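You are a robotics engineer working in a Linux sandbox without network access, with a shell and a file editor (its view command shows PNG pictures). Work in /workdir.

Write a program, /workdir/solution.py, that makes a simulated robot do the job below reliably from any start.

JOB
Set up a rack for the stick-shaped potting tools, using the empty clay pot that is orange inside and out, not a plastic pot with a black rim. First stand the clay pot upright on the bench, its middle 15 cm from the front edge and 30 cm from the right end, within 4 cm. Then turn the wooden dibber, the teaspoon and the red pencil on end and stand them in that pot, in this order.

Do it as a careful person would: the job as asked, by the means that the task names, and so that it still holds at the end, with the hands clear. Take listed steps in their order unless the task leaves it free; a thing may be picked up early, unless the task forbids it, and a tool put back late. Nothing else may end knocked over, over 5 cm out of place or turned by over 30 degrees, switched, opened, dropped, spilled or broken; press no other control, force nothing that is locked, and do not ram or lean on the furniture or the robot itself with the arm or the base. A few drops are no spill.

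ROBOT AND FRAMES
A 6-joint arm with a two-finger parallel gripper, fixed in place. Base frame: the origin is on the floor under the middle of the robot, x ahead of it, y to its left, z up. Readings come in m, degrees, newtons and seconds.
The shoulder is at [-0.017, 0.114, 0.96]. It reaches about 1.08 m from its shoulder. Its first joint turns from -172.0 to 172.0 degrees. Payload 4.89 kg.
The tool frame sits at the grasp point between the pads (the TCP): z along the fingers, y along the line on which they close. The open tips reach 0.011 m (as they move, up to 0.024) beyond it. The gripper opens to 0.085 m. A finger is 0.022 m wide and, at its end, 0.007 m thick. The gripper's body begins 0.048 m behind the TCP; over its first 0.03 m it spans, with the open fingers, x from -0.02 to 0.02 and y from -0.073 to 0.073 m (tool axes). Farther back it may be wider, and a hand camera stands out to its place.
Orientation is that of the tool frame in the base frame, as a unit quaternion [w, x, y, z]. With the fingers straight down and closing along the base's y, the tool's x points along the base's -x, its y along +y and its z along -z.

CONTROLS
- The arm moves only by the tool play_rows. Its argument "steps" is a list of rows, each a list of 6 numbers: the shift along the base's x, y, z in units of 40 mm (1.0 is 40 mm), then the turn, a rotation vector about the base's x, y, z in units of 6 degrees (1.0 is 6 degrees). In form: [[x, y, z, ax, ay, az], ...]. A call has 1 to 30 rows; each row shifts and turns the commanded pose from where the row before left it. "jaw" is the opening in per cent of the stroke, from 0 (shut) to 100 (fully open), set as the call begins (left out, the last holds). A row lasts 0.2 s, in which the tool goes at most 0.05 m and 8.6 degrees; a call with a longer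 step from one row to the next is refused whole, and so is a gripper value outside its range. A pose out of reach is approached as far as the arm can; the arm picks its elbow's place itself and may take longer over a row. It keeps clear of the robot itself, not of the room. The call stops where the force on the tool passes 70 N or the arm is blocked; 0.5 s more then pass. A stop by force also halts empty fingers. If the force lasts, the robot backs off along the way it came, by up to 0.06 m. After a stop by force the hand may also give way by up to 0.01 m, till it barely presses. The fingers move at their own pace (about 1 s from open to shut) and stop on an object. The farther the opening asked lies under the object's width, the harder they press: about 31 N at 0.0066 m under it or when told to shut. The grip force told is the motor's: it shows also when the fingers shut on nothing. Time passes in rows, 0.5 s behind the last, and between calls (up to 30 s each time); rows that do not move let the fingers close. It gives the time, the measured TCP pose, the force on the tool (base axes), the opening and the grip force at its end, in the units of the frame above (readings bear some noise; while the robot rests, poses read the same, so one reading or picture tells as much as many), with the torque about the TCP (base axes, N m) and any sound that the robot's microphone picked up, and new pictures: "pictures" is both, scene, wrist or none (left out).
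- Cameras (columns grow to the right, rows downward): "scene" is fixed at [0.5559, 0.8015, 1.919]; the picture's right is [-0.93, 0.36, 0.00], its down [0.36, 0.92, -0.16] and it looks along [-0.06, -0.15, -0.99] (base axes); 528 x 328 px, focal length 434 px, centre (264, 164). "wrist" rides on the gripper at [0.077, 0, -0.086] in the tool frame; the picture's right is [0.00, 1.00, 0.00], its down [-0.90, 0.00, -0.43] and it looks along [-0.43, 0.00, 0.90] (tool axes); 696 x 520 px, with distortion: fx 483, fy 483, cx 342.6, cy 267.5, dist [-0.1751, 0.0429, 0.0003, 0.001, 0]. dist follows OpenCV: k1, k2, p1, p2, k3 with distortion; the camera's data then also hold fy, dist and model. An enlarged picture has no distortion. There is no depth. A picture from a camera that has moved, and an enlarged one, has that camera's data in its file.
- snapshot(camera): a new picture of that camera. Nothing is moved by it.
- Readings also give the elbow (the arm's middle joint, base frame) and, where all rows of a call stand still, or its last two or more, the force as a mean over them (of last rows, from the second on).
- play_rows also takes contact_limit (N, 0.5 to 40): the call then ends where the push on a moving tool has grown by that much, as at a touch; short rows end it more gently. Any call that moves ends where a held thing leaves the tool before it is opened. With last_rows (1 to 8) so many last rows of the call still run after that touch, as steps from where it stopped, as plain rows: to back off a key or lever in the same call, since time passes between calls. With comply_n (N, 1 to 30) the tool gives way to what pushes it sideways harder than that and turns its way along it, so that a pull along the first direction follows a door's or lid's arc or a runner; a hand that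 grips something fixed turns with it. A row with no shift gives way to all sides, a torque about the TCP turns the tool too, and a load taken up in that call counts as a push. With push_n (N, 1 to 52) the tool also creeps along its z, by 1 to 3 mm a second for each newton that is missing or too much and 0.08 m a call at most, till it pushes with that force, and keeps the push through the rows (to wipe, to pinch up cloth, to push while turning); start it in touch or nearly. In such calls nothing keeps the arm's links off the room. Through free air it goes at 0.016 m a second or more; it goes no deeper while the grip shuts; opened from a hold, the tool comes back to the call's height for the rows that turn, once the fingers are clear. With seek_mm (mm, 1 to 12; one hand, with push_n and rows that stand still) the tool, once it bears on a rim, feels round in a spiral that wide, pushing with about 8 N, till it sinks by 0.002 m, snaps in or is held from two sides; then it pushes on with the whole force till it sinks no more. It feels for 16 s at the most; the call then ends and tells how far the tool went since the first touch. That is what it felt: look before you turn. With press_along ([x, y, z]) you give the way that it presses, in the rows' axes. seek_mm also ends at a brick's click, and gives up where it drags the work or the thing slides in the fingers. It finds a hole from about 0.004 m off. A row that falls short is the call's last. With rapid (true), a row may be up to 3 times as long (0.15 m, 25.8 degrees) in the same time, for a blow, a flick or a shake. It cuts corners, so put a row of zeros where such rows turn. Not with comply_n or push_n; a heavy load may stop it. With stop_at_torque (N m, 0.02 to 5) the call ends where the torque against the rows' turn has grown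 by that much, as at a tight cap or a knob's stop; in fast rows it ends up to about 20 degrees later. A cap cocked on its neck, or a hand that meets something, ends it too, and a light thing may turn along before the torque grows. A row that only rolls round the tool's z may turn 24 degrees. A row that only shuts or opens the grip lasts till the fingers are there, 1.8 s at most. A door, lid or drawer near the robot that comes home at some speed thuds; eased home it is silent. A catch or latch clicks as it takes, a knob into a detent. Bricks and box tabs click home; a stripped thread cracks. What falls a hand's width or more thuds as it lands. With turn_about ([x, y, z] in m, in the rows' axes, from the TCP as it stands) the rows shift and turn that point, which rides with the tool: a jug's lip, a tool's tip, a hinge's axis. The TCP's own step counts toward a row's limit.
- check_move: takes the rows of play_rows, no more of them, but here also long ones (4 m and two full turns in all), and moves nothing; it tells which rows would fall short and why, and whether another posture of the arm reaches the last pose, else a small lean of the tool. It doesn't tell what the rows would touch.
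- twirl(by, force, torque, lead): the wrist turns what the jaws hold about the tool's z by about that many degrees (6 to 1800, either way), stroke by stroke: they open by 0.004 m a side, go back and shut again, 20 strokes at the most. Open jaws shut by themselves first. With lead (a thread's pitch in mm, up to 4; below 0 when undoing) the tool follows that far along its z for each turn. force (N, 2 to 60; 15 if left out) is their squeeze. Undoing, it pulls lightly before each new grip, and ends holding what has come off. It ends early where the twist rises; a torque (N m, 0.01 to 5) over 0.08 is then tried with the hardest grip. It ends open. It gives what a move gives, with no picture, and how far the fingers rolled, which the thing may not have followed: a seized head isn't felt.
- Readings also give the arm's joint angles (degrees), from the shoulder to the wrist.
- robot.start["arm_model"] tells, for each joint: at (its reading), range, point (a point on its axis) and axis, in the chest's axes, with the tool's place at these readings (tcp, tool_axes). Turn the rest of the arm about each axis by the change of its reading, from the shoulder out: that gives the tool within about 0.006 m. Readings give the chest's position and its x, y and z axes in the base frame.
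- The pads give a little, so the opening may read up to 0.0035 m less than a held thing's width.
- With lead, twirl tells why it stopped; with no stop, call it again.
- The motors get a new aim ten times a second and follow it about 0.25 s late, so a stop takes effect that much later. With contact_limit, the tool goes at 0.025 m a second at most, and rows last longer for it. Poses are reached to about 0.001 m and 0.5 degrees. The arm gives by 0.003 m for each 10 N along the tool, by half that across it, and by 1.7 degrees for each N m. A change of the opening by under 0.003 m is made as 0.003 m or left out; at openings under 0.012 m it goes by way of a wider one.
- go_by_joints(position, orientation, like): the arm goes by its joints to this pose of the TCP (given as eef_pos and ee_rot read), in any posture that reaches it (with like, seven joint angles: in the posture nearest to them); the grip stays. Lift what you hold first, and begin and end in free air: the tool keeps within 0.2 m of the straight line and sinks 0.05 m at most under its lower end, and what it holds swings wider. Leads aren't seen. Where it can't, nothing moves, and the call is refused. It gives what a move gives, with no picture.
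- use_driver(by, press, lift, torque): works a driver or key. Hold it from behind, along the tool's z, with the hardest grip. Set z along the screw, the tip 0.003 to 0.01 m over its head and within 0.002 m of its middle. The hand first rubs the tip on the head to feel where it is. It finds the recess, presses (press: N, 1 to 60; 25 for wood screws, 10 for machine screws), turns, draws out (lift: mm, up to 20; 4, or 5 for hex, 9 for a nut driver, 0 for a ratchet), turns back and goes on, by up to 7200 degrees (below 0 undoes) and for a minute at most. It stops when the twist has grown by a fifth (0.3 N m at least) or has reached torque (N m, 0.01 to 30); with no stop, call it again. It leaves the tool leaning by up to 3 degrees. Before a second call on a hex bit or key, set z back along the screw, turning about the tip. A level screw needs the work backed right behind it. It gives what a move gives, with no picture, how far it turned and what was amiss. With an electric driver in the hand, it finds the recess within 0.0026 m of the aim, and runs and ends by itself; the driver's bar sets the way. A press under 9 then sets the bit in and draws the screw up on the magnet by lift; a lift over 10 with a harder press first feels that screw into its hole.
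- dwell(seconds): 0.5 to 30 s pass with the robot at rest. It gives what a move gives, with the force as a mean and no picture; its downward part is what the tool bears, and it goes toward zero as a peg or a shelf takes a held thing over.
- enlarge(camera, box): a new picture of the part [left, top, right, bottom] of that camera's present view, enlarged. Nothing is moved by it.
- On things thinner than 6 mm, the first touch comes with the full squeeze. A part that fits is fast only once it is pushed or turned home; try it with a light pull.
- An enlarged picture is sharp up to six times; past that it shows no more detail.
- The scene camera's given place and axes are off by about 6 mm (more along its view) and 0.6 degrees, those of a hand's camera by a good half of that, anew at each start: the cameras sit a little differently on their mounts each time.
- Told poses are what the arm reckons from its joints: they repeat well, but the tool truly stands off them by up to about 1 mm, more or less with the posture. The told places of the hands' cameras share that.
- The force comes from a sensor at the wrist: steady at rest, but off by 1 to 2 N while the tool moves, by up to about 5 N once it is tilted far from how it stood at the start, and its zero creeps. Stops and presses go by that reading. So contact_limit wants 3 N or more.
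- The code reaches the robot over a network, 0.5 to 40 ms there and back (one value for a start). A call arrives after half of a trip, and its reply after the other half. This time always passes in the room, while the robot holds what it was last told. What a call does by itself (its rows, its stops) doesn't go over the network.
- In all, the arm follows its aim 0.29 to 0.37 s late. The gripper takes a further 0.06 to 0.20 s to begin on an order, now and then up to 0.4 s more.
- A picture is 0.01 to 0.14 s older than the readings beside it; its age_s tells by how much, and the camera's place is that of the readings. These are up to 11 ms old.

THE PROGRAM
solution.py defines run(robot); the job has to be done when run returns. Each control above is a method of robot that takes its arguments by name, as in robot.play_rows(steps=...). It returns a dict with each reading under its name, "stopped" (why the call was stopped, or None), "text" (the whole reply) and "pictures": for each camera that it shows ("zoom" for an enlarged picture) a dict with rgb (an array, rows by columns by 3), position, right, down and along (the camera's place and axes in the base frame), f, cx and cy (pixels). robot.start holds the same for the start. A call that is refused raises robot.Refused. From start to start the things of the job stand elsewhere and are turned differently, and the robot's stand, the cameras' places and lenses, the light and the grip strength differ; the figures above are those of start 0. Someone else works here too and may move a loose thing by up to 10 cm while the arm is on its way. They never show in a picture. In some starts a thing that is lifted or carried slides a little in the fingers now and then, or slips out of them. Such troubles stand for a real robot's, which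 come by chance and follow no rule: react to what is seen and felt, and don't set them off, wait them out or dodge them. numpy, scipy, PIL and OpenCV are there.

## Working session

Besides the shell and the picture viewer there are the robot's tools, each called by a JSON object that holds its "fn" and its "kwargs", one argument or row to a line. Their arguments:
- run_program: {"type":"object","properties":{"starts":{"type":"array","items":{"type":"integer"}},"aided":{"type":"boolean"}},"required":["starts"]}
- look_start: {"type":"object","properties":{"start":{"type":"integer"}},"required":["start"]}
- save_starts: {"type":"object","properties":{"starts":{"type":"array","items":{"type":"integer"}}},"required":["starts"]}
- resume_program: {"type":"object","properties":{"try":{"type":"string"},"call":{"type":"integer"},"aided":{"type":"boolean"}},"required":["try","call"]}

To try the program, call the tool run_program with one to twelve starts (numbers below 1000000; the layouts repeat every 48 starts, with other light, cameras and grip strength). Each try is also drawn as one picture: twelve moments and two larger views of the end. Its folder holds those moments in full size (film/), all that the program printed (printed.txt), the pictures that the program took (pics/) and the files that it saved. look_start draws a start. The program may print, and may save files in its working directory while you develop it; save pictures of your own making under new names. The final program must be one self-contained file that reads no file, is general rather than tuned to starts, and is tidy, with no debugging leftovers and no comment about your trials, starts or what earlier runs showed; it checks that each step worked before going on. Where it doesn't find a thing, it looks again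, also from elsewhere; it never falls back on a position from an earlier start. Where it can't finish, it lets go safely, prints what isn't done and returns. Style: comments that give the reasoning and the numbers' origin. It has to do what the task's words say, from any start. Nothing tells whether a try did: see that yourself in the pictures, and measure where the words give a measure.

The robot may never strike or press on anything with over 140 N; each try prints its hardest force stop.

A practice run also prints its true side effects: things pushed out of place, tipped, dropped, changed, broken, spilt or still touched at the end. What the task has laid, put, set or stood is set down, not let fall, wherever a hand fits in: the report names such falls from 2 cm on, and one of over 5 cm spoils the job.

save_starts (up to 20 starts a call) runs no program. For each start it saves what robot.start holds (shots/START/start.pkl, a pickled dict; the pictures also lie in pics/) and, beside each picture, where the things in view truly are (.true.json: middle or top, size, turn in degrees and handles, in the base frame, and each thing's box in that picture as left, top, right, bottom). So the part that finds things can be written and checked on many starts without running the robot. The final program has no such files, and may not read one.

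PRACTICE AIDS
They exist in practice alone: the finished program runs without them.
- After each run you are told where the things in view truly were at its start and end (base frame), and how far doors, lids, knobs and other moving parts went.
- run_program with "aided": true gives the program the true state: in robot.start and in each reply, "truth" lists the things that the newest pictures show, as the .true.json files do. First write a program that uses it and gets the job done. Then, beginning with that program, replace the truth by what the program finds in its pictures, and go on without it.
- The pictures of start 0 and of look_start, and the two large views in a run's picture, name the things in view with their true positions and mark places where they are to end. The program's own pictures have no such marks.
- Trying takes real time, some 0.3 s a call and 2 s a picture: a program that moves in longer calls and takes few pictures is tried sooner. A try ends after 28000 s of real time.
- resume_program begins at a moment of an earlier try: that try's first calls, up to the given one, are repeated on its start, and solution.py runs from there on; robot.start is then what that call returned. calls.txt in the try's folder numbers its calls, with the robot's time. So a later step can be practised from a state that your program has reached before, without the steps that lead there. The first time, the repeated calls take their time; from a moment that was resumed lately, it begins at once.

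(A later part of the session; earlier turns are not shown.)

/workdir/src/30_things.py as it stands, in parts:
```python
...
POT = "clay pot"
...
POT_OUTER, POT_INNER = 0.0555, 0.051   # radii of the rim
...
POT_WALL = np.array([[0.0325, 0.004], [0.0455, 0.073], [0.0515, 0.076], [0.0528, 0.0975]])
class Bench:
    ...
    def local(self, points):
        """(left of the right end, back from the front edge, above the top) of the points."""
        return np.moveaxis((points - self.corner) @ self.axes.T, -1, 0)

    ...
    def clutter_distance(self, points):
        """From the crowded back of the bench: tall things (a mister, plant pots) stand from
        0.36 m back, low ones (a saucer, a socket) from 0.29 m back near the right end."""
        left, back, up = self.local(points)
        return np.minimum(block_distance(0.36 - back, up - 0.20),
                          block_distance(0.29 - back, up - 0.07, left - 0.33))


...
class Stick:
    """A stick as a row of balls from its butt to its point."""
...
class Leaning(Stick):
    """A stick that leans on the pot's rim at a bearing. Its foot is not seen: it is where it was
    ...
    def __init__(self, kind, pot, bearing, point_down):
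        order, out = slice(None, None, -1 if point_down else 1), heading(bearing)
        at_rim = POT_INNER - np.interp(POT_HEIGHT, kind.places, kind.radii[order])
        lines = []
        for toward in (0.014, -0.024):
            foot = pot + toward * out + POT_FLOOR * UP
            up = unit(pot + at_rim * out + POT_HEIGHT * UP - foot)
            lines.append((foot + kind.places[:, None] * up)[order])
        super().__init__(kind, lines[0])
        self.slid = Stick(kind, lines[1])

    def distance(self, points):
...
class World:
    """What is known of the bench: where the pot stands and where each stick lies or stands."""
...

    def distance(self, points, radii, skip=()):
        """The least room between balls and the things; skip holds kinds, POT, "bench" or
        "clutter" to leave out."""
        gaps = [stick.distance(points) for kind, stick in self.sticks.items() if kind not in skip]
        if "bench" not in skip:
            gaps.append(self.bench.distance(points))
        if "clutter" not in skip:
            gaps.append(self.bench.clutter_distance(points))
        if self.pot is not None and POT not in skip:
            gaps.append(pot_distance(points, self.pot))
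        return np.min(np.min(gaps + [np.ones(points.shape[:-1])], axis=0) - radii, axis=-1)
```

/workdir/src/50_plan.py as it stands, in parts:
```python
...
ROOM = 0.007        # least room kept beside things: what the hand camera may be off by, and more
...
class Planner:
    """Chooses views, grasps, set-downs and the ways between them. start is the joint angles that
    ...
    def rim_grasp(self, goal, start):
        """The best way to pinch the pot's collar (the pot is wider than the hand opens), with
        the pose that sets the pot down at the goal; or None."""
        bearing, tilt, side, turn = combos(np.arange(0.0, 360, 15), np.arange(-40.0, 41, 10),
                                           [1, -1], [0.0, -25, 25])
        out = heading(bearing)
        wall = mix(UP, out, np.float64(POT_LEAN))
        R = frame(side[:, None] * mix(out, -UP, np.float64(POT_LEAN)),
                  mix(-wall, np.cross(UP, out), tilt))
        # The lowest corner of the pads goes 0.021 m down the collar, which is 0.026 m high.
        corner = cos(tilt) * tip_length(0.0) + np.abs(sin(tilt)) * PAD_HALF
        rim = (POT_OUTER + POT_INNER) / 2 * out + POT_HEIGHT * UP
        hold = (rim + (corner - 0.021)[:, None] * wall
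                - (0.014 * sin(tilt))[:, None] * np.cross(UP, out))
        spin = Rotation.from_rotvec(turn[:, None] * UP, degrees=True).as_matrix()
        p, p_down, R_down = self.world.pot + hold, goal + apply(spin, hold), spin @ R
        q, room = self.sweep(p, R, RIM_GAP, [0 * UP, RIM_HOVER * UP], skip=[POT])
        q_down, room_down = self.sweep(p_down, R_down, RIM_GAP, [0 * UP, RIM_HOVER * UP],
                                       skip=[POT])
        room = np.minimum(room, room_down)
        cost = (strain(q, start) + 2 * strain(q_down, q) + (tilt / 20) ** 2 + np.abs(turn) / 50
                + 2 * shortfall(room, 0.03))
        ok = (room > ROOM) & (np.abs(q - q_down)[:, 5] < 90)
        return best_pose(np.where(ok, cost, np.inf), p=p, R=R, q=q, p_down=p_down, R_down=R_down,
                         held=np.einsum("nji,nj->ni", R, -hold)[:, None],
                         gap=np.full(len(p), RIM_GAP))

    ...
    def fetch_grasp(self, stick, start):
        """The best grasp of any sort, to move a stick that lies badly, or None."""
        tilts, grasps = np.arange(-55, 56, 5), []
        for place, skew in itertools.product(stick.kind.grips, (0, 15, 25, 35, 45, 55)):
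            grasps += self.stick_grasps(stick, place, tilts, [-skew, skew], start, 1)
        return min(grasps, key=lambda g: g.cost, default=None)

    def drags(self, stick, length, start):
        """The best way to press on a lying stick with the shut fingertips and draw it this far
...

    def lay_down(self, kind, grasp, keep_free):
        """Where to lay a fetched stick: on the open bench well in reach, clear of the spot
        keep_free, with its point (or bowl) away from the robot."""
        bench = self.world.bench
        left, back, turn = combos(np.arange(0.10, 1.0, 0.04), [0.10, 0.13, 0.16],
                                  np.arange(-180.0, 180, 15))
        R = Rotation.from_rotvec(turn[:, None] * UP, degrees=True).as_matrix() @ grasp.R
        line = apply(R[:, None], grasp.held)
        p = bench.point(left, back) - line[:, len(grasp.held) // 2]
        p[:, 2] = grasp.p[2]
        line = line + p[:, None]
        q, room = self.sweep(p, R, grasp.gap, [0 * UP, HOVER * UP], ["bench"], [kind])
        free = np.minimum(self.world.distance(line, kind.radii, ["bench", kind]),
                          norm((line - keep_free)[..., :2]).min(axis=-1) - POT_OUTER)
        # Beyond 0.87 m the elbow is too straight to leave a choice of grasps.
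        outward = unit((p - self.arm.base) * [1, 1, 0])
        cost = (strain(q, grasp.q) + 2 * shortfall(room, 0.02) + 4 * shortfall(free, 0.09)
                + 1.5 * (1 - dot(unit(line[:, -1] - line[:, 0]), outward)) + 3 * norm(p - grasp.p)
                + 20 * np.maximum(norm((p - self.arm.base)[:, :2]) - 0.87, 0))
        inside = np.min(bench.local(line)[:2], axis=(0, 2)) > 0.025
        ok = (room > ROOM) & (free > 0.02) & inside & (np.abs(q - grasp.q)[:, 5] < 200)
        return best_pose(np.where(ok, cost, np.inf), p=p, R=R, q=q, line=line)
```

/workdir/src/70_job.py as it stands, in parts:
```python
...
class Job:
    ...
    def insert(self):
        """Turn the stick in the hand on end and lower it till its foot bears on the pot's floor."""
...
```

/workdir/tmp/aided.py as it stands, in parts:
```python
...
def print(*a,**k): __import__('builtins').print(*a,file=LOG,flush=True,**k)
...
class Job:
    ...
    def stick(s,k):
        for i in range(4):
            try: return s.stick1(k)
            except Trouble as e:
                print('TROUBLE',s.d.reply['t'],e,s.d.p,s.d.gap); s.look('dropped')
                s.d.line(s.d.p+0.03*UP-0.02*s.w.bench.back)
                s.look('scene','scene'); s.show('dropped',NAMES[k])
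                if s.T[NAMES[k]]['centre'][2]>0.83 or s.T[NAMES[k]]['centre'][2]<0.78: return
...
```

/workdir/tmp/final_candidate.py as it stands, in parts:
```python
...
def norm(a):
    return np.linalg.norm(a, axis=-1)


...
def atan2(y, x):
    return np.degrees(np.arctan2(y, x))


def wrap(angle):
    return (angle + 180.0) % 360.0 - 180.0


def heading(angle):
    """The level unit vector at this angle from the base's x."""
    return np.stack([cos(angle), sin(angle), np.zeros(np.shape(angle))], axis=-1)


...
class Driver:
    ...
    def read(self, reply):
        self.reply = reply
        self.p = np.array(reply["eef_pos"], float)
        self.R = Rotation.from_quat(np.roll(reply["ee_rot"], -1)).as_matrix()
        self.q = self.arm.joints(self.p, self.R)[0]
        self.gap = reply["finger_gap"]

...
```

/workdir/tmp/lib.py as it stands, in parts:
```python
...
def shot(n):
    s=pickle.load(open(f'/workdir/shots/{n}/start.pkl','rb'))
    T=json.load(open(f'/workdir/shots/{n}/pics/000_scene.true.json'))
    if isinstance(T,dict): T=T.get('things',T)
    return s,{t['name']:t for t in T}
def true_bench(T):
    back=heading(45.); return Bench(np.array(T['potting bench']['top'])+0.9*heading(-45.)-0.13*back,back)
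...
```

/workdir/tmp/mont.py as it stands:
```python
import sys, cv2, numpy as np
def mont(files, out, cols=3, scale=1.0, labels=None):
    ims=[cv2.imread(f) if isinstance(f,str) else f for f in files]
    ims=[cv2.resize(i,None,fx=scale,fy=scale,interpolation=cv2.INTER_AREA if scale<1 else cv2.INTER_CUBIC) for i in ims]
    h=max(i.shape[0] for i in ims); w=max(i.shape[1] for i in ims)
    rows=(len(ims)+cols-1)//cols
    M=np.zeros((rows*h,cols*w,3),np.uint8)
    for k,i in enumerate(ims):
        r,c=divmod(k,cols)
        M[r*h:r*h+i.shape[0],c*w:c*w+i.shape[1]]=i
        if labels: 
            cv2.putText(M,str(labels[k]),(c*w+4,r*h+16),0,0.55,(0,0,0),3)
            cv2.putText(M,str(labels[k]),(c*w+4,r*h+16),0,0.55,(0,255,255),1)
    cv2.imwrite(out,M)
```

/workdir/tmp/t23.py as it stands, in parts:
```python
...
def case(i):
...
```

```bash
cd /workdir && cat src/70_job.py; cat tmp/dev.py
```

```text
# ---------------------------------------------------------------------------------------------
# The job
# ---------------------------------------------------------------------------------------------

STICKS = (DIBBER, SPOON, PENCIL)       # in the order asked for
TRIES = 14                             # for each step; a missed grasp or a slip uses up one
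FAR, NEAR = 0.45, 0.30                 # the hand camera's distances, to search and to measure
STOPS = (0.20, 0.55, 0.90)             # along the bench; from FAR each look covers 0.6 m of it
EMPTY = 0.001                          # shut fingers that read less than this hold nothing
AWKWARD = 9.0                          # the planned cost from which a stick is first laid better
# The pot may stand 0.04 m off its place, and is measured to 0.01 m. It is set down well within
# that; later, with sticks in it, it is carried again only if it has been moved near the limit.
WELL_PLACED, STILL_PLACED = 0.015, 0.03
# A score is the mean fit of an outline: 1 where all of it is sharp, up to 0.5 for chance likenesses
# in the wood's grain. The least that is worth a closer look, and that is believed from close by:
LIKELY = 0.45
CERTAIN = {POT: 0.70, DIBBER: 0.60, SPOON: 0.53, PENCIL: 0.60}


class Job:
    """The steps of the job, and what has been seen and done so far."""

    def __init__(self, robot):
        self.arm = Arm(robot.start)
        self.hand = Driver(robot, self.arm)
        self.camera = Camera(robot.start["pictures"]["wrist"], self.hand.p, self.hand.R)
        self.nearer = None    # how much nearer along its view the hand camera sits than is told
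        self.world = World(None)
        self.plan = Planner(self.arm, self.world)
        self.last = {}        # the spot of the bench on which each thing was last known to be
        self.doubted = {}     # where a thing seemed gone from under the hand
        self.held = None      # (thing, grasp)
        self.fetched = set()  # the sticks that have been laid down better
        self.stood = {}       # for each stick let go in the pot: (bearing of its lean, point down)

    # Looking ---------------------------------------------------------------------------------

    def photo(self):
        return self.hand.photo(self.nearer or 0.0)

    def look(self, point, distance, **wishes):
        """A picture of a point, from a pose chosen for that and with the fingers out of the way."""
        pose = self.plan.view(point, self.hand.q, self.camera, distance, **wishes)
        if pose is None:
            raise Trouble("a place to look from is out of reach")
        self.go(pose.q)
        if self.hand.gap < STROKE - 0.003:
            self.hand.grip(STROKE)
        return self.photo()

    def find_bench(self, picture):
        """The fixed camera shows the corner roughly; it may take the shelf under the bench for
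        the top. The hand camera, from above the top, sees nothing but floor beyond the edges."""
        photo = Photo(picture)
        near = photo.aimed_at(BENCH_HEIGHT)
        self.world.bench, _ = find_corner(photo, near, atan2(near[1], near[0]), 0.9, 30, 0.004)
        for side in (None, None, None, 0, 120, 240):
            guess = self.world.bench
            photo = self.look(guess.point(STOPS[0], 0.13), FAR, side=side, level=True)
            self.world.bench, agreement = find_corner(
                photo, guess.point(0.1, 0.05), atan2(*guess.back[1::-1]), 0.4, 4, 0.0015)
            if agreement > 0.3 and norm(self.world.bench.corner - guess.corner) < 0.03:
                return photo
        raise Trouble("the bench's front right corner was not found")

    def fits(self, photo, thing, span):
        """(score, spot, yaw) of the likely places for a thing in a picture, best first."""
        bench, pot = self.world.bench, self.world.pot

        def possible(spot, yaw):
            if thing is POT:
                return True
            line = lying_line(thing, spot, yaw)
            return ((pot is None or norm((line - pot)[:, :2]).min() > POT_WALL[0, 0])
                    and (thing is not DIBBER or photo.wooden(line, bench)))

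        left, back, _ = bench.local(photo.aimed_at(bench.top))
        fits = photo.search(PATTERNS[thing], bench, (max(left - span, 0.0), left + span),
                            (max(back - span, 0.0), 0.40))
        return [(score, spot, yaw) for score, spot, yaw in fits
                if score > LIKELY and bench.clutter_distance(spot) > 0 and possible(spot, yaw)]

    def note(self, thing, spot, yaw):
        """Remember that a thing is on the bench at this spot."""
        self.last[thing] = spot
        self.stood.pop(thing, None)
        if thing is POT:
            self.world.pot = spot
        else:
            self.world.sticks[thing] = Stick.lying(thing, spot, yaw)

    def note_in_pot(self, kind, bearing, point_down):
        self.stood[kind] = bearing, point_down
        self.world.sticks[kind] = Leaning(kind, self.world.pot, bearing, point_down)

    def survey(self, picture):
        """Look along the open front of the bench, so that the arm knows what to keep clear of."""
        photos = [self.find_bench(picture)]
        for left in STOPS[1:]:
            photos.append(self.look(self.world.bench.point(left, 0.13), FAR, level=True))
        for thing in (POT, *STICKS):
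            fits = [fit for photo in photos for fit in self.fits(photo, thing, 0.30)]
            if fits:
                self.note(thing, *max(fits, key=lambda fit: fit[0])[1:])

    def guesses(self, thing):
        """Spots at which a thing may be, each with the side to look from: where it last was, then
        whatever looks like it from above and, since glare or the pot may hide it, from two sides.
        A stick that was let go in the pot can only have fallen near that."""
        bench, stops = self.world.bench, [*STOPS, STOPS[-1] + 0.2]
        if thing in self.stood:
            stops = [bench.local(self.world.pot)[0]]
        elif thing in self.last:
            yield self.last[thing], None
            here = np.clip(bench.local(self.last[thing])[0], stops[0], stops[-1])
            stops = [here, *sorted(stops, key=lambda left: abs(left - here))]
        front = atan2(*-bench.back[1::-1])
        for side, left in itertools.product((None, front + 45, front - 45), stops):
            photo = self.look(bench.point(left, 0.15), FAR, side=side, level=True)
            for _, spot, _ in self.fits(photo, thing, 0.30)[:1]:
                yield spot, side

    def find(self, thing):
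        """Measure from close by where a thing is; gives the picture, or None if it is nowhere."""
        for spot, side in self.guesses(thing):
            # Off the picture's middle it is seen less well, and it may still be on the move.
            for _ in range(3):
                photo = self.look(spot + (0.08 if thing is POT else 0.0) * UP, NEAR, side=side)
                fits = self.fits(photo, thing, 0.17)
                if not fits:
                    break
                aimed, (score, spot, yaw) = spot, fits[0]
                if norm(spot - aimed) > 0.04:
                    continue
                if thing is POT and self.nearer is None:
                    score, spot, nearer = photo.fit_distance(PATTERNS[POT], spot)
                    self.nearer = nearer if score > CERTAIN[POT] else None
                if score > CERTAIN[thing]:
                    self.note(thing, spot, yaw)
                    return photo
                break
        self.last.pop(thing, None)
        return None

    def expect(self, thing):
        """Make sure that nobody has moved a thing while the arm was on its way, as far as it is
        in view. A look from above that has found it unmoved overrules the same doubt again."""
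        spot = self.last[thing]
        if thing in self.doubted and norm(self.doubted.pop(thing) - spot) < 0.006:
            return
        if self.held:
            # With a stick on end the hand camera looks past the pot. The fixed camera tells its
            # place to about 0.02 m, unless the arm hides it.
            photo = Photo(self.hand.picture("scene"))
            around = [(at - 0.12, at + 0.12) for at in self.world.bench.local(spot)[:2]]
            moved = any(score > 0.52 and norm(seen - spot) > 0.04 for score, seen, _
                        in photo.search(PATTERNS[thing], self.world.bench, *around)[:1])
        else:
            yaw = 0.0 if thing is POT else self.world.sticks[thing].yaw
            moved = not self.photo().agrees(PATTERNS[thing], spot, yaw)
        if moved:
            self.doubted[thing] = spot
            raise Trouble(f"the {thing} is not where it was")

    def check_pot(self):
        """Look into the pot; gives the sticks that are seen leaning in it."""
        photo = self.find(POT)
        if photo is None:
            raise Trouble("the clay pot was not found")
        seen = rim_crossings(photo, self.world.pot, self.stood)
        for kind, (bearing, point_down) in self.stood.items():
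            self.note_in_pot(kind, seen.get(kind, bearing), point_down)
        return seen

    # Handling --------------------------------------------------------------------------------

    def go(self, q):
        """To these joint angles, over everything; more gently with a stick in the hand."""
        load, skip = None, ()
        if self.held:
            kind, grasp = self.held
            load, skip = (grasp.held, kind.radii), [kind]
        path = self.plan.route(self.hand.q, q, self.hand.gap, load, skip)
        if path is None:
            # Raising the shoulder also draws the hand in; close behind the pot, rise straight.
            self.hand.line(self.hand.p + POT_HEIGHT * UP)
            path = self.plan.route(self.hand.q, q, self.hand.gap, load, skip)
        if path is None:
            raise Trouble("no way there is clear")
        self.hand.follow(path, 0.7 if self.held else 1.0)

    def go_over(self, pose, height):
        self.go(self.arm.joints(pose.p + height * UP, pose.R)[0])

    def under_hand(self, grasp):
        """The spot of the bench under the middle of what is held with this grasp."""
        return self.world.bench.under(self.hand.p + self.hand.R @ grasp.held.mean(axis=0))

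    def shut_on(self, thing, grasp, width):
        """Shut the fingers. The pads give by up to 0.0035 m; any other opening means a miss, except
        that the spoon's flat handle may roll on edge between them, which holds as well."""
        self.hand.grip(0.0)
        least = EMPTY if thing is SPOON else max(width - 0.0045, EMPTY)
        if not least < self.hand.gap < width + 0.0045:
            self.hand.grip(grasp.gap)
            raise Trouble(f"the fingers did not shut on the {thing}")
        self.held = thing, grasp

    def check_hold(self):
        if self.hand.gap < EMPTY:
            raise Trouble(f"the {self.held[0]} has slipped out of the fingers")

    def let_go(self, gap):
        self.hand.grip(gap)
        self.held = None

    def pick(self, kind, grasp):
        """Come down round a lying stick till the fingertips feel the bench, pinch it and lift."""
        hand, width = self.hand, 2 * kind.radius(grasp.place)
        hand.grip(grasp.gap)
        self.go_over(grasp, HOVER)
        self.expect(kind)
        hand.feel(grasp.p - 0.008 * UP, grasp.R)
        if hand.p[2] > grasp.p[2] + 0.005:   # more than the 0.003 m of the mat
            raise Trouble(f"the fingers came down on something beside the {kind}")
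        # The fingers grow longer as they shut. Rising by 0.001 m less than that, they end on the
        # bench with some 3 N, and so get under the edge of a flat handle.
        growth = tip_depth(grasp.R, width) - tip_depth(grasp.R, grasp.gap)
        hand.line(hand.p + (growth - 0.001) * UP, grasp.R)
        self.shut_on(kind, grasp, width)
        hand.line(grasp.p_up, grasp.R, 0.3)
        self.check_hold()

    def lay(self):
        """Lay the stick in the hand on a free part of the bench."""
        kind, grasp = self.held
        pose = self.plan.lay_down(kind, grasp, self.world.bench.point(GOAL_LEFT, GOAL_BACK))
        pose = pose or grasp    # with no better place, back where it was taken from
        self.go_over(pose, HOVER)
        self.hand.feel(pose.p - 0.008 * UP, pose.R)
        self.check_hold()
        self.let_go(grasp.gap)
        self.note(kind, self.under_hand(grasp), Stick(kind, grasp.held @ self.hand.R.T).yaw)
        self.hand.line(pose.p + HOVER * UP)

    def fetch(self, kind):
        """Move a stick that lies badly for the arm, or in the pot's way."""
        grasp = self.plan.fetch_grasp(self.world.sticks[kind], self.hand.q)
        if grasp is None:
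            raise Trouble(f"the {kind} cannot be reached")
        self.pick(kind, grasp)
        self.lay()

    def insert(self):
        """Turn the stick in the hand on end and lower it till its foot bears on the pot's floor."""
        hand, (kind, grasp), blocked = self.hand, self.held, []
        while True:
            pose = self.plan.stand(kind, grasp, hand.q, blocked) if len(blocked) < 4 else None
            if pose is None:
                self.doubted[POT] = self.world.pot
                raise Trouble(f"there is no room for the {kind} in the pot")
            self.go_over(pose, pose.rise)
            self.check_hold()
            self.expect(POT)
            hand.feel(pose.p - 0.015 * UP, pose.R, 3.0)
            self.check_hold()
            if hand.p[2] < pose.p[2] + 0.017:    # from any higher it would fall 2 cm or more
                break
            blocked.append(pose.bearing)
            hand.line(pose.p + pose.rise * UP, pose.R, 0.3)
        self.let_go(pose.gap)
        self.note_in_pot(kind, pose.bearing, grasp.place < kind.length / 2)
        hand.line(hand.p - 0.04 * hand.R[:, 2] + 0.01 * UP, pace=0.2)
        hand.line(hand.p + 0.05 * UP)

    def carry_pot(self, goal):
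        """Pinch the pot's collar, lift the pot a little and set it down at the goal."""
        hand, world = self.hand, self.world
        grasp = self.plan.rim_grasp(goal, hand.q)
        if grasp is None:
            raise Trouble("the clay pot cannot be reached")
        hand.grip(grasp.gap)
        self.go_over(grasp, RIM_HOVER)
        self.expect(POT)
        hand.feel(grasp.p, grasp.R)
        if hand.p[2] > grasp.p[2] + 0.006:
            raise Trouble("the fingers came down on the clay pot's rim")
        self.shut_on(POT, grasp, 0.006)    # the wall's thickness, and its curve across a pad
        # Carried low, the pot stays upright if it slips; higher only to pass over a stick.
        lift = 0.015 + max((2 * kind.radii.max() for kind in self.in_the_way(world.pot, goal)),
                           default=0.0)
        hand.line(grasp.p + lift * UP, grasp.R, 0.2)
        hand.line(grasp.p_down + lift * UP, grasp.R_down, 0.3)
        self.set_pot_down()

    def set_pot_down(self):
        hand, grasp = self.hand, self.held[1]
        hand.feel(hand.p - (hand.p[2] - grasp.p[2] + 0.010) * UP, hand.R)
        self.let_go(grasp.gap)
        self.note(POT, self.under_hand(grasp), 0.0)
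        hand.line(hand.p + RIM_HOVER * UP)

    def in_the_way(self, start, goal):
        """The lying sticks that the pot's foot (0.036 m in radius) would pass over."""
        return [kind for kind, stick in self.world.sticks.items() if kind not in self.stood
                and segment_distance(stick.line, start, goal)[0].min() < 0.055]

    def recover(self):
        """After trouble: set down what is still held, and get the hand clear."""
        hand = self.hand
        hand.grip(0.0 if self.held else max(hand.gap, 0.02))   # shows whether it is still held
        if self.held and hand.gap < EMPTY:
            thing, grasp = self.held
            self.held = None
            self.note(thing, self.under_hand(grasp), 0.0)
            off = hand.p - self.world.pot
            if thing is not POT and off[2] > POT_HEIGHT - 0.01 and norm(off[:2]) < 0.12:
                # It may have fallen in; the next look at the pot or beside it tells.
                self.note_in_pot(thing, atan2(off[1], off[0]), grasp.place < thing.length / 2)
        if self.held and self.held[0] is POT:
            self.set_pot_down()
        elif self.held:
            kind, grasp = self.held
            line = hand.p + grasp.held @ hand.R.T
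            if norm((line - self.world.pot)[:, :2]).min() < POT_OUTER + 0.02:
                below_rim = self.world.pot[2] + POT_HEIGHT - line[:, 2].min()
                hand.line(hand.p + max(below_rim + 0.03, 0.0) * UP)
            self.lay()
        else:
            hand.line(hand.p + max(min(self.world.bench.top + 0.20 - hand.p[2], 0.05), 0.0) * UP)

    def let_go_safely(self):
        """If a thing could not be laid anywhere, set it down straight below, and rise."""
        try:
            if self.held:
                self.hand.feel(self.world.bench.under(self.hand.p), self.hand.R)
                self.let_go(self.held[1].gap)
            self.hand.line(self.hand.p + 0.08 * UP)
        except Trouble as trouble:
            print("The hand could not get clear:", trouble)

    def attempt(self, step, *arguments):
        """Do a step, and recover if it goes wrong. Gives the trouble, or None."""
        try:
            step(*arguments)
            return None
        except Trouble as trouble:
            print(f"Setback at {self.hand.reply['t']:.0f} s: {trouble}.")
            for _ in range(3):
                try:
                    self.recover()
                    break
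                except Trouble:
                    continue
            return trouble

    # The steps of the job --------------------------------------------------------------------

    def move_pot(self, goal):
        """Carry the pot to the goal; if a stick lies there, move that away instead."""
        for kind in self.in_the_way(goal, goal):
            if self.find(kind) and kind in self.in_the_way(goal, goal):
                self.fetch(kind)
                return
        self.carry_pot(goal)

    def place_pot(self, within):
        """Have the pot within this distance of its place; gives the sticks seen in it."""
        goal, trouble = self.world.bench.point(GOAL_LEFT, GOAL_BACK), None
        for _ in range(TRIES):
            seen = self.check_pot()
            if norm(self.world.pot - goal) < within:
                return seen
            trouble = self.attempt(self.move_pot, goal)
        raise Trouble(f"the clay pot is not in its place ({trouble})")

    def take(self, kind):
        """Take a stick to the pot. One that lies awkwardly is laid down better first."""
        grasp = self.plan.direct_grasp(self.world.sticks[kind], self.hand.q)
        if grasp is None or grasp.cost > AWKWARD and kind not in self.fetched:
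            self.fetch(kind)
            self.fetched.add(kind)
        else:
            self.pick(kind, grasp)
            self.insert()

    def stand_stick(self, kind):
        """Have the stick standing in the pot."""
        if POT not in self.last:
            self.place_pot(STILL_PLACED)
        trouble = None
        for _ in range(TRIES):
            if not self.find(kind):
                if kind not in self.stood:
                    raise Trouble(f"the {kind} was not found")
                # Edge on or behind another stick, it does not show against the rim.
                print(f"The {kind} is not made out in the pot, but has not fallen beside it.")
                return
            trouble = self.attempt(self.take, kind)
            if (kind in self.stood or POT in self.doubted) and kind in self.place_pot(STILL_PLACED):
                return
        raise Trouble(f"the {kind} would not go into the pot ({trouble})")

    def confirm(self):
        """A later stick may have lifted an earlier one out, so all are looked for once more."""
        seen = self.place_pot(STILL_PLACED)
        for kind in STICKS:
            if kind not in seen:
                self.stand_stick(kind)


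def run(robot):
    job = Job(robot)
    steps = [("look over the bench", job.survey, robot.start["pictures"]["scene"]),
             ("stand the clay pot in its place", job.place_pot, WELL_PLACED),
             *[(f"stand the {kind} in the pot", job.stand_stick, kind) for kind in STICKS],
             ("see that it all holds", job.confirm)]
    for index, (_, *step) in enumerate(steps):
        trouble = job.attempt(*step) and job.attempt(*step)    # a step that fails gets a second go
        if trouble:
            job.let_go_safely()
            print(f"Stopped because {trouble}. Not done:",
                  "; ".join(name for name, *_ in steps[index:]))
            return
    print("The clay pot is in its place, with the dibber, the teaspoon and the pencil in it.")


# ======== development wrapper ========
import pickle, time as _time, traceback
_LOG=open('log.txt','w'); _PICS=[]; _T={}
_N={DIBBER:'wooden dibber',SPOON:'teaspoon',PENCIL:'pencil',POT:'clay pot'}
def _log(*a): print(*a,file=_LOG,flush=True)
def _short(v):
    if isinstance(v,Pose): return '<'+' '.join(f'{k}={np.round(getattr(v,k),3)}' for k in('cost','place','tilt','skew','bearing') if hasattr(v,k))+f' q={v.q.round().astype(int).tolist()}>'
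    if isinstance(v,np.ndarray): return str(v.round(3).tolist())
    if isinstance(v,dict): return str({str(k):_short(x) for k,x in v.items()}) if 'rgb' not in v and 'pictures' not in v else ''
    if isinstance(v,Photo): return 'photo'
    if isinstance(v,float): return f'{v:.4f}'
    return str(v)
_STACK=[]
def _wrap(cls,name,after=None,quiet=False):
    f=getattr(cls,name)
    def g(self,*a,**k):
        _STACK.append(name+(' '+str(a[0]) if a and (a[0] is POT or isinstance(a[0],Kind)) else '')); ind='  '*(len(_STACK)-1)
        if not quiet: _log(f"{_JOB.hand.reply['t']:5.0f}{ind}{name}",*[_short(x) for x in a if not isinstance(x,Stick)])
        try:
            r=f(self,*a,**k)
            if after and after(self,r,*a): _log(f"{_JOB.hand.reply['t']:5.0f}{ind} ->{name}",after(self,r,*a))
            return r
        except Trouble as e:
            if not getattr(e,'seen',0): e.seen=1; _log(f"{_JOB.hand.reply['t']:5.0f}{ind} TROUBLE in {name}:",e,'gap',_JOB.hand.gap,'p',_JOB.hand.p); _EV.append(f"{_JOB.hand.reply['t']:.0f}s {'/'.join(_STACK[-2:])}: {str(e).replace('the held thing left the tool; the commanded pose is now the measured one','SLIP')[:40]}")
            raise
        finally: _STACK.pop()
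    setattr(cls,name,g)
_EV=[]
def _err(thing,spot,yaw):
    t=_T.get(_N[thing])
    if not t: return ''
    e=1000*(spot-t['centre'])[:2]
    return f'e({e[0]:.0f},{e[1]:.0f}'+('' if thing is POT else f',{wrap(yaw-t["yaw"]):.0f}')+')'
def _state(n):
    t=_T.get(n); return '' if not t else f"{n} {t['centre']} tilt {t['tilt']} z {t.get('foot_top_z')}"
for n in('find','expect','confirm','pick','lay','fetch','insert','carry_pot','recover','stand_stick','survey'): _wrap(Job,n)
_wrap(Job,'find_bench',lambda s,r,*a:(_short(s.world.bench.corner),atan2(*s.world.bench.back[1::-1])))
_wrap(Job,'fits',lambda s,r,ph,th,sp:f'{th} '+' '.join(f'{f[0]:.2f}{_err(th,f[1],f[2]) or _short(f[1])}' for f in r[:3]),True)
_wrap(Job,'check_pot',lambda s,r,*a:_short(r)+f' nearer {s.nearer} '+'; '.join(_state(_N[k]) for k in s.stood),True)
_wrap(Job,'shut_on',None,True)
_wrap(Driver,'grip',lambda s,r,g:f'{s.gap}' if g==0 else '',True)
_wrap(Job,'look',None,True)
_wrap(Driver,'feel',lambda s,r,p,*a:f'{r} {_short(s.p-p)} gap {s.gap}',True)
_wrap(Planner,'stand',lambda s,r,*a:_short(r) if 'insert' in _STACK else '',True)
_wrap(Planner,'direct_grasp',lambda s,r,*a:_short(r),True)
_agrees=Photo.agrees
def _ag(self,pattern,spot,yaw):
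    _,s2,y2=self.refine(pattern,spot,yaw,.008); st=self.steps(pattern,s2,y2); th=[k for k in PATTERNS if PATTERNS[k] is pattern][0]
    _log('        agrees',th,f'seen {np.isfinite(st).mean():.2f} score {np.nanmean(st) if np.isfinite(st).any() else 0:.2f}',_err(th,spot,yaw)); return _agrees(self,pattern,spot,yaw)
Photo.agrees=_ag
class _Spy:
    def __init__(s,r): s.r=r; s.start=r.start; s.Refused=r.Refused
    def __getattr__(s,n): return getattr(s.r,n)
    def snapshot(s,camera):
        r=s.r.snapshot(camera=camera); _T.update({t['name']:t for t in r.get('truth',[])}); h=_JOB.hand
        pic=dict(r['pictures'][camera])
        _PICS.append(dict(tag='/'.join(_STACK[-3:]),pic=pic,truth=dict(_T),now=[t['name'] for t in r.get('truth',[])],p=h.p,R=h.R,gap=h.gap,nearer=_JOB.nearer,t=h.reply['t'],last={str(k):v for k,v in _JOB.last.items()}))
        return r
_init=Job.__init__
def _i(self,robot):
    global _JOB
    _init(self,robot); _JOB=self
Job.__init__=_i
_run=run
def run(robot):
    _T.update({t['name']:t for t in robot.start.get('truth',[])}); t0=_time.process_time()
    try: _run(_Spy(robot))
    except Exception: _log(traceback.format_exc()); print(traceback.format_exc()[-400:])
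    finally:
        pickle.dump(_PICS,open('log.pkl','wb')); _log('cpu',_time.process_time()-t0)
        print(len(_EV),'troubles:',' | '.join(_EV)[:330])
```

```bash
cd /workdir && cat tmp/t25.py; echo ------; cat tmp/t23.py; echo -----; cat tmp/lib.py tmp/util.py; echo ----; diff <(cat src/*.py) tmp/final_candidate.py; nproc
```

```text
import sys; sys.path.insert(0,'tmp')
from lib import *
import multiprocessing as mp
def case(i):
    rng=np.random.default_rng(i); s,T=shot(i%32); arm=Arm(s); w=World(true_bench(T)); P=Planner(arm,w); w.pot=w.bench.point(.3,.15)
    ks=(DIBBER,SPOON,PENCIL); k=ks[i%3]
    for o in ks:
        t=T.get(NAMES[o])
        if t: w.sticks[o]=Stick.lying(o,w.bench.under(np.array(t['centre'])),t['yaw'])
    if k not in w.sticks: return None
    if k is not DIBBER: w.sticks[DIBBER]=Leaning(DIBBER,w.pot,rng.choice([320,100])+rng.uniform(-20,20),True)
    if k is PENCIL: w.sticks[SPOON]=Leaning(SPOON,w.pot,rng.uniform(0,60),True)
    s0=w.sticks[k]
    for _ in range(200):
        st=Stick.lying(k,w.bench.under(s0.middle)+rng.uniform(.05,.10)*heading(rng.uniform(0,360)),s0.yaw+rng.uniform(-20,20)); L=w.bench.local(st.line)
        if w.distance(st.line,k.radii,['bench',k])>0.003 and L[:2].min()>0.005: break
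    else: return None
    w.sticks[k]=st
    return P,k,st
def one(i):
    c=case(i)
    if c is None: return 'x',0,i
    P,k,st=c; q=np.array([35,40,70,110,90,0.]); st0=st
    for n in range(5):
        if P.fetch_grasp(st,q): break
        s=P.free(st,q)
        if s is None: n=-1-n; break
        st=P.world.sticks[k]=s.pushed
    else: n=9
    l=P.world.bench.local(st0.middle)
    return str(k),n,i,np.round(l[:2]-[.3,.15],3).tolist(),round(float(wrap(st0.yaw-45))),round(float(norm((st0.middle-P.arm.base)[:2])),2),{str(o)[-3:]:round(float(x.distance(st0.line).min()),3) for o,x in P.world.sticks.items() if o is not k and x.distance(st0.line).min()<.05}
if __name__=='__main__':
    from collections import Counter
    with mp.Pool(2) as M: R=M.map(one,range(1500))
    print(sorted(Counter(r[:2] for r in R).items()))
    for r in sorted(R):
        if r[1]!=0: print(*r)
------
import sys; sys.path.insert(0,'tmp')
from lib import *
import multiprocessing as mp
def case(i):
    rng=np.random.default_rng(i); s,T=shot(i%32); arm=Arm(s); w=World(true_bench(T)); P=Planner(arm,w); w.pot=w.bench.point(.3,.15)
    k=(DIBBER,SPOON,PENCIL)[i%3]
    if k is not DIBBER: w.sticks[DIBBER]=Leaning(DIBBER,w.pot,rng.choice([320,100])+rng.uniform(-20,20),True)
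    if k is PENCIL: w.sticks[SPOON]=Leaning(SPOON,w.pot,rng.uniform(0,60),True)
    while True:
        spot=w.pot+np.sqrt(rng.uniform(.03**2,.13**2))*heading(rng.uniform(0,360)); st=Stick.lying(k,spot,rng.uniform(0,360))
        if (pot_distance(st.line,w.pot)-k.radii).min()>0.001 and w.bench.local(st.line)[1].min()>0 and w.bench.local(st.line)[1].max()<.29: break
    w.sticks[k]=st
    return P,k,st
def one(i):
    P,k,st=case(i); q=np.array([35,40,70,110,90,0.])
    g=P.fetch_grasp(st,q); old=k.grips
    k.grips=np.array({DIBBER:[12,120],SPOON:[78,113],PENCIL:[8,155]}[k])/1000
    g2=g or P.fetch_grasp(st,q); k.grips=old
    return str(k),g is not None,g2 is not None,float((pot_distance(st.line+.09*UP,P.world.pot)-k.radii).min()),float(norm((st.middle-P.world.pot)[:2]))
if __name__=='__main__':
    with mp.Pool(4) as M: R=M.map(one,range(450))
    for n in sorted({r[0] for r in R}):
        r=[x for x in R if x[0]==n]
        for lo,hi in((0,.07),(.07,.10),(.10,.14)):
            x=[y for y in r if lo<=y[4]<hi]; print(n,lo,hi,len(x),'now',sum(y[1] for y in x),'more places',sum(y[2] for y in x))
-----
import sys,glob,pickle,json,os,time
sys.path.insert(0,'/workdir/tmp')
from mont import mont
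src=''.join(open(f).read() for f in sorted(glob.glob('/workdir/src/[1-6]*.py')))
exec(compile(src,'src','exec'),globals())
def shot(n):
    s=pickle.load(open(f'/workdir/shots/{n}/start.pkl','rb'))
    T=json.load(open(f'/workdir/shots/{n}/pics/000_scene.true.json'))
    if isinstance(T,dict): T=T.get('things',T)
    return s,{t['name']:t for t in T}
def true_bench(T):
    back=heading(45.); return Bench(np.array(T['potting bench']['top'])+0.9*heading(-45.)-0.13*back,back)
NAMES={DIBBER:'wooden dibber',SPOON:'teaspoon',PENCIL:'pencil'}
def logs(pattern='runs/00[678]*'):
    for f in sorted(glob.glob('/workdir/'+pattern+'/log.pkl')):
        for i,l in enumerate(pickle.load(open(f,'rb'))):
            l['id']=f.split('/')[-2].replace('_start','/')+':'+str(i); yield l
import json,cv2,numpy as np
def loadcam(stem):
    c=json.load(open(stem+'.json'))
    c={k:(np.array(v) if isinstance(v,list) else v) for k,v in c.items()}
    c['rgb']=cv2.imread(stem+'.png')[...,::-1].copy(); return c
def proj(c,P):
    P=P-c['position']; d=P@c['along']; x=(P@c['right'])/d; y=(P@c['down'])/d
    if 'dist' in c:
        k1,k2,p1,p2,k3=c['dist']; r=x*x+y*y; s=1+r*(k1+r*(k2+r*k3))
        x,y=x*s+2*p1*x*y+p2*(r+2*x*x), y*s+p1*(r+2*y*y)+2*p2*x*y
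    return c['cx']+c['f']*x, c['cy']+c.get('fy',c['f'])*y
def rect(c,o,a,b,ra,rb,res,grid=None):
    aa,bb=np.meshgrid(np.arange(*ra,res),np.arange(*rb,res))
    u,v=proj(c,np.array(o)+aa[...,None]*np.array(a)+bb[...,None]*np.array(b))
    im=cv2.remap(c['rgb'][...,::-1].copy(),u.astype('f4'),v.astype('f4'),cv2.INTER_CUBIC)
    if grid:
        for x in np.arange(np.ceil(ra[0]/grid)*grid,ra[1],grid):
            for y in np.arange(np.ceil(rb[0]/grid)*grid,rb[1],grid):
                cv2.circle(im,(int(round((x-ra[0])/res)),int(round((y-rb[0])/res))),3 if abs(x)+abs(y)<1e-6 else 1,(255,0,0),-1)
    return im
----
788,791c788
<         # From under the pot's overhanging collar, a stick is drawn out as it is lifted.
<         off = min((stick.line - self.world.pot) * [1, 1, 0], key=norm)
<         lift = HOVER * UP + max(POT_OUTER + 0.025 - norm(off), 0.0) * unit(off)
<         q, room = self.sweep(p, R, gap, [0 * UP, HOVER * UP, lift], ["bench", "clutter", kind])
---
>         q, room = self.sweep(p, R, gap, [0 * UP, HOVER * UP], ["bench", "clutter", kind])
798c795
<                         gap=np.full(len(p), gap), place=np.full(len(p), place), p_up=p + lift)
---
>                         gap=np.full(len(p), gap), place=np.full(len(p), place))
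889,925d885
<     def drags(self, stick, length, start):
<         """The best way to press on a lying stick with the shut fingertips and draw it this far
<         along itself, or None. The hand's narrow side then faces whatever lies beside the stick."""
<         kind, ahead = stick.kind, heading(stick.yaw)
<         place, tilt, side = combos(kind.places[2:-3:2], np.arange(-50.0, 51, 10), [1, -1])
<         z = mix(-UP, ahead, tilt)
<         R = frame(side[:, None] * mix(ahead, UP, tilt), z)
<         # The fingertips' lower edge, 0.007 m from their middle, lies across the stick's back.
<         back = kind.height(place) + np.minimum(kind.radius(place), kind.thickness / 2)
<         edge = (self.world.bench.under(stick.middle) + np.outer(place - kind.length / 2, ahead)
<                 + np.outer(back, UP))
<         p = edge - tip_length(0.0) * z + (0.007 * np.sign(tilt))[:, None] * mix(ahead, UP, tilt)
<         pull = length * ahead
<         q, room = self.sweep(p, R, 0.0, [0 * UP, HOVER * UP, pull / 2, pull, pull + HOVER * UP],
<                              ["bench", kind])
<         cost = strain(q, start) + 2 * shortfall(room, 0.02) + (tilt / 35) ** 2
<         return best_pose(np.where(room > ROOM, cost, np.inf), p=p, R=R, q=q,
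<                          pull=np.tile(pull, (len(p), 1)), place=place, tilt=tilt)
< 
<     def free(self, stick, start):
<         """The best drag for a stick that lies where no grasp fits, or None: one after which it can
<         be grasped, or else the one that gets it farthest from the pot."""
<         kind, drags = stick.kind, []
<         for length in (0.04, -0.04, 0.07, -0.07, 0.10, -0.10, 0.13, -0.13):
<             drawn = Stick(kind, stick.line + length * heading(stick.yaw))
<             way = np.linspace(stick.line, drawn.line, 6)[1:]
<             if (self.world.distance(way, kind.radii, ["bench", kind]).min() < -0.004
<                     or self.world.bench.local(drawn.middle)[:2].min() < 0.04):
<                 continue
<             drag = self.drags(stick, length, start)
<             if drag is not None:
<                 grasp = self.fetch_grasp(drawn, start)
<                 drag.cost += grasp.cost if grasp else 40 - 100 * norm(drawn.middle - self.world.pot)
<                 drag.pushed = drawn
<                 drags.append(drag)
<         return min(drags, key=lambda drag: drag.cost, default=None)
< 
1265c1225
<         hand.line(grasp.p_up, grasp.R, 0.3)
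---
>         hand.line(grasp.p + HOVER * UP, grasp.R, 0.3)
2
```

```bash
cd /workdir && ls runs | tail -30; ls runs/024_start42; cat runs/024_start42/printed.txt; tail -30 runs/024_start42/calls.txt | cut -c1-150
```

```text
022_start62
022_start63
022_start64
022_start65
022_start66
022_start67
022_start68
022_start69
022_start70
022_start71
022_start72
022_start73
023_start32
023_start33
023_start34
023_start35
023_start36
023_start37
024_start38
024_start39
024_start40
024_start41
024_start42
024_start43
024_start44
024_start45
024_start46
024_start47
025_start12
025_start6
calls.txt
film
film.png
pics
printed.txt
solution.py
Setback at 151 s: the teaspoon is not where it was.
Setback at 161 s: the teaspoon cannot be reached.
Setback at 164 s: the teaspoon cannot be reached.
Setback at 213 s: the teaspoon cannot be reached.
Setback at 218 s: the teaspoon cannot be reached.
Setback at 222 s: the teaspoon cannot be reached.
Setback at 226 s: the teaspoon cannot be reached.
Setback at 230 s: the teaspoon cannot be reached.
Setback at 234 s: the teaspoon cannot be reached.
Setback at 238 s: the teaspoon cannot be reached.
Setback at 246 s: the teaspoon cannot be reached.
Setback at 255 s: the teaspoon cannot be reached.
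Setback at 259 s: the teaspoon cannot be reached.
Setback at 268 s: the teaspoon cannot be reached.
Setback at 270 s: the teaspoon would not go into the pot (the teaspoon cannot be reached).
Setback at 274 s: the teaspoon cannot be reached.
Setback at 278 s: the teaspoon cannot be reached.
Setback at 282 s: the teaspoon cannot be reached.
Setback at 286 s: the teaspoon cannot be reached.
Setback at 289 s: the teaspoon cannot be reached.
Setback at 293 s: the teaspoon cannot be reached.
Setback at 297 s: the teaspoon cannot be reached.
Setback at 306 s: the teaspoon cannot be reached.
Setback at 314 s: the teaspoon cannot be reached.
Setback at 318 s: the teaspoon cannot be reached.
Setback at 326 s: the teaspoon cannot be reached.
Setback at 330 s: the teaspoon cannot be reached.
Setback at 339 s: the teaspoon cannot be reached.
Setback at 342 s: the teaspoon cannot be reached.
Setback at 345 s: the teaspoon would not go into the pot (the teaspoon cannot be reached).
Stopped because the teaspoon would not go into the pot (the teaspoon cannot be reached). Not done: stand the teaspoon in the pot; stand the red pencil in the pot; see that it all holds
210 317.9 s snapshot
211 319.1 s play_rows
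212 320.4 s play_rows
213 321.7 s play_rows
214 321.7 s snapshot
215 323.9 s play_rows
216 323.9 s snapshot
217 326.2 s play_rows
218 326.3 s snapshot
219 327.5 s play_rows
220 328.8 s play_rows
221 330.1 s play_rows
222 330.1 s snapshot
223 331.4 s play_rows
224 332.6 s play_rows
225 333.9 s play_rows
226 334.0 s snapshot
227 336.2 s play_rows
228 336.3 s snapshot
229 338.7 s play_rows
230 338.7 s snapshot
231 339.9 s play_rows
232 341.2 s play_rows
233 342.5 s play_rows
234 342.5 s snapshot
235 343.8 s play_rows
236 345.1 s play_rows
237 345.9 s play_rows
238 347.2 s play_rows
239 349.4 s play_rows
```

```bash
cd /workdir && cp -r src tmp/src_with_drag && python3 - <<'E'
import re
p='src/50_plan.py'; s=open(p).read()
a=s.index('    def drags(self'); b=s.index('    def lay_down(self')
new='''    def make_way(self, stick, goal, start):
        """Where to set the pot so that a stick lying close by it can be grasped, or None. The
        least move comes first: it leaves the pot within the 0.04 m allowed round its goal."""
        world = self.world
        away = min(world.pot - stick.line, key=norm)
        for shift, turn in itertools.product((0.025, 0.06, 0.10), (0, 40, -40, 80, -80)):
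            spot = goal + shift * heading(atan2(away[1], away[0]) + turn)
            after = world.with_pot_at(spot)
            foot_room = world.distance(spot[None], POT_WALL[0, 0], ["bench", POT, *world.in_pot()])
            if (min(world.bench.local(spot)[:2]) > POT_OUTER and foot_room > ROOM
                    and world.bench.clutter_distance(spot) > POT_OUTER + ROOM
                    and Planner(self.arm, after).fetch_grasp(stick, start)
                    and self.rim_grasp(spot, start)):
                return spot
        return None

'''
s=s[:a]+new+s[b:]
s=s.replace('''                                       skip=[POT])
        room = np.minimum(room, room_down)''','''                                       skip=[POT, *self.world.in_pot()])
        room = np.minimum(room, room_down)''')
open(p,'w').write(s)
p='src/30_things.py'; s=open(p).read()
s=s.replace('''        self.slid = Stick(kind, lines[1])
''','''        self.slid, self.lean = Stick(kind, lines[1]), (bearing, point_down)
''')
s=s.replace('''    def distance(self, points, radii, skip=()):
        """The least room between''','''    def in_pot(self):
        return [kind for kind, stick in self.sticks.items() if isinstance(stick, Leaning)]

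    def with_pot_at(self, spot):
        """The world as it would be with the pot, and what stands in it, set down at this spot."""
        world = World(self.bench)
        world.pot, world.sticks = spot, dict(self.sticks)
        for kind in self.in_pot():
            world.sticks[kind] = Leaning(kind, spot, *self.sticks[kind].lean)
        return world

    def distance(self, points, radii, skip=()):
        """The least room between''')
open(p,'w').write(s)
E
cat > tmp/t26.py <<'E'
import sys; sys.path.insert(0,'tmp')
from lib import *
import t23,t25
import multiprocessing as mp
def one(a):
    c=(t23 if a[0] else t25).case(a[1])
    if c is None: return 'x',0,a
    P,k,st=c; q=np.array([35,40,70,110,90,0.]); t0=time.process_time()
    if P.fetch_grasp(st,q): n=0
    else:
        s=P.make_way(st,P.world.pot,q); n=-1 if s is None else round(float(norm(s-P.world.pot)),3)
    l=P.world.bench.local(st.middle)
    return str(k),n,a[1],np.round(l[:2]-[.3,.15],3).tolist(),round(float(wrap(st.yaw-45))),round(float(norm((st.middle-P.arm.base)[:2])),2),round(time.process_time()-t0,1)
if __name__=='__main__':
    from collections import Counter
    for w,N in((1,300),(0,1500)):
        with mp.Pool(2) as M: R=M.map(one,[(w,i) for i in range(N)])
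        print(sorted(Counter(r[:2] for r in R).items()))
        for r in sorted(R):
            if r[1]==-1: print(*r)
E
time OMP_NUM_THREADS=1 python3 tmp/t26.py
```

```text
[(('red pencil', -1), 1), (('red pencil', 0), 91), (('red pencil', 0.025), 5), (('red pencil', 0.06), 1), (('red pencil', 0.1), 2), (('teaspoon', -1), 1), (('teaspoon', 0), 76), (('teaspoon', 0.025), 14), (('teaspoon', 0.06), 9), (('wooden dibber', -1), 2), (('wooden dibber', 0), 84), (('wooden dibber', 0.025), 10), (('wooden dibber', 0.06), 4)]
red pencil -1 269 [-0.003, 0.123] -95 0.97 2.2
teaspoon -1 79 [-0.053, 0.116] -90 0.92 0.9
wooden dibber -1 144 [-0.046, 0.107] 63 1.01 1.1
wooden dibber -1 276 [-0.047, 0.109] 64 1.01 1.2
[(('red pencil', -1), 6), (('red pencil', 0), 494), (('teaspoon', -1), 9), (('teaspoon', 0), 483), (('teaspoon', 0.025), 4), (('teaspoon', 0.06), 4), (('wooden dibber', -1), 28), (('wooden dibber', 0), 472)]
red pencil -1 128 [0.44, 0.153] -97 1.09 1.6
red pencil -1 416 [0.46, 0.165] -89 1.11 1.6
red pencil -1 512 [0.486, 0.141] -110 1.1 1.7
red pencil -1 800 [0.432, 0.167] -83 1.1 1.6
red pencil -1 1280 [0.537, 0.114] -87 1.09 1.6
red pencil -1 1472 [0.508, 0.163] -102 1.12 1.5
teaspoon -1 28 [-0.103, 0.104] 71 0.95 0.9
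teaspoon -1 493 [-0.188, 0.111] 92 0.99 0.8
teaspoon -1 604 [-0.164, 0.121] 99 0.98 0.7
teaspoon -1 781 [-0.212, 0.112] 80 1.0 0.7
teaspoon -1 796 [-0.137, 0.103] 75 0.96 1.0
teaspoon -1 862 [-0.143, 0.114] 93 0.94 0.8
teaspoon -1 1261 [-0.162, 0.117] 90 0.99 0.8
teaspoon -1 1468 [-0.145, 0.113] 98 0.97 0.8
teaspoon -1 1495 [-0.227, 0.088] -126 1.02 0.8
wooden dibber -1 162 [0.737, 0.015] 36 1.13 1.0
wooden dibber -1 237 [0.554, 0.167] -108 1.1 1.1
wooden dibber -1 252 [0.61, -0.09] -74 0.93 1.9
wooden dibber -1 309 [0.656, 0.134] 134 1.1 0.9
wooden dibber -1 354 [0.726, 0.051] 18 1.15 1.1
wooden dibber -1 405 [0.725, 0.16] 123 1.16 1.0
wooden dibber -1 429 [0.534, 0.163] -88 1.09 1.1
wooden dibber -1 471 [0.585, 0.054] -62 1.08 1.1
wooden dibber -1 525 [0.525, 0.169] -116 1.09 1.2
wooden dibber -1 609 [0.657, 0.14] -104 1.1 1.1
wooden dibber -1 642 [0.701, 0.033] 48 1.12 1.1
wooden dibber -1 663 [0.627, 0.051] -37 1.1 1.0
wooden dibber -1 738 [0.671, 0.066] 14 1.13 1.1
wooden dibber -1 759 [0.687, 0.006] -39 1.09 1.0
wooden dibber -1 789 [0.709, 0.123] 120 1.12 0.9
wooden dibber -1 855 [0.73, 0.005] -27 1.12 1.0
wooden dibber -1 909 [0.649, 0.13] -100 1.11 1.0
wooden dibber -1 951 [0.718, 0.018] -27 1.12 1.0
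wooden dibber -1 1047 [0.704, -0.024] -54 1.08 1.0
wooden dibber -1 1077 [0.639, 0.164] 104 1.11 0.9
wooden dibber -1 1101 [0.541, 0.184] -83 1.11 1.0
wooden dibber -1 1143 [0.718, 0.028] -64 1.13 1.0
wooden dibber -1 1197 [0.524, 0.158] -107 1.08 1.1
wooden dibber -1 1218 [0.773, 0.001] 33 1.14 1.1
wooden dibber -1 1293 [0.632, 0.175] -84 1.14 1.1
wooden dibber -1 1335 [0.633, 0.072] -35 1.12 1.0
wooden dibber -1 1461 [0.698, 0.13] 104 1.12 0.9
wooden dibber -1 1473 [0.635, 0.15] -97 1.1 1.1
real	3m12.740s
user	6m17.747s
sys	0m0.778s
```

```bash
cd /workdir && ls runs/024_start42/pics | head -20; python3 - <<'E'
import sys; sys.path.insert(0,'tmp')
from lib import *
for n in (0,5,11,17,23,30):
    s,T=shot(n); b=true_bench(T)
    print(n)
    for name,t in T.items():
        c=t.get('centre') or t.get('top')
        l=b.local(np.array(c))
        if l[0]<0.45 and l[1]>0.2 and l[2]>-0.02: print('   ',name,np.round(l,3),t.get('size'),t.get('yaw'))
E
```

```text
000_scene.json
000_scene.png
000_wrist.json
000_wrist.png
002_wrist.json
002_wrist.png
005_wrist.json
005_wrist.png
007_wrist.json
007_wrist.png
010_wrist.json
010_wrist.png
013_wrist.json
013_wrist.png
016_wrist.json
016_wrist.png
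029_wrist.json
029_wrist.png
032_wrist.json
032_wrist.png
0
5
11
    clay pot [0.406 0.25  0.05 ] [0.112, 0.109, 0.1] -94.0
17
23
    clay pot [0.391 0.252 0.05 ] [0.112, 0.109, 0.1] -105.0
30
    teaspoon [0.137 0.211 0.007] [0.14, 0.029, 0.014] 153.0
```

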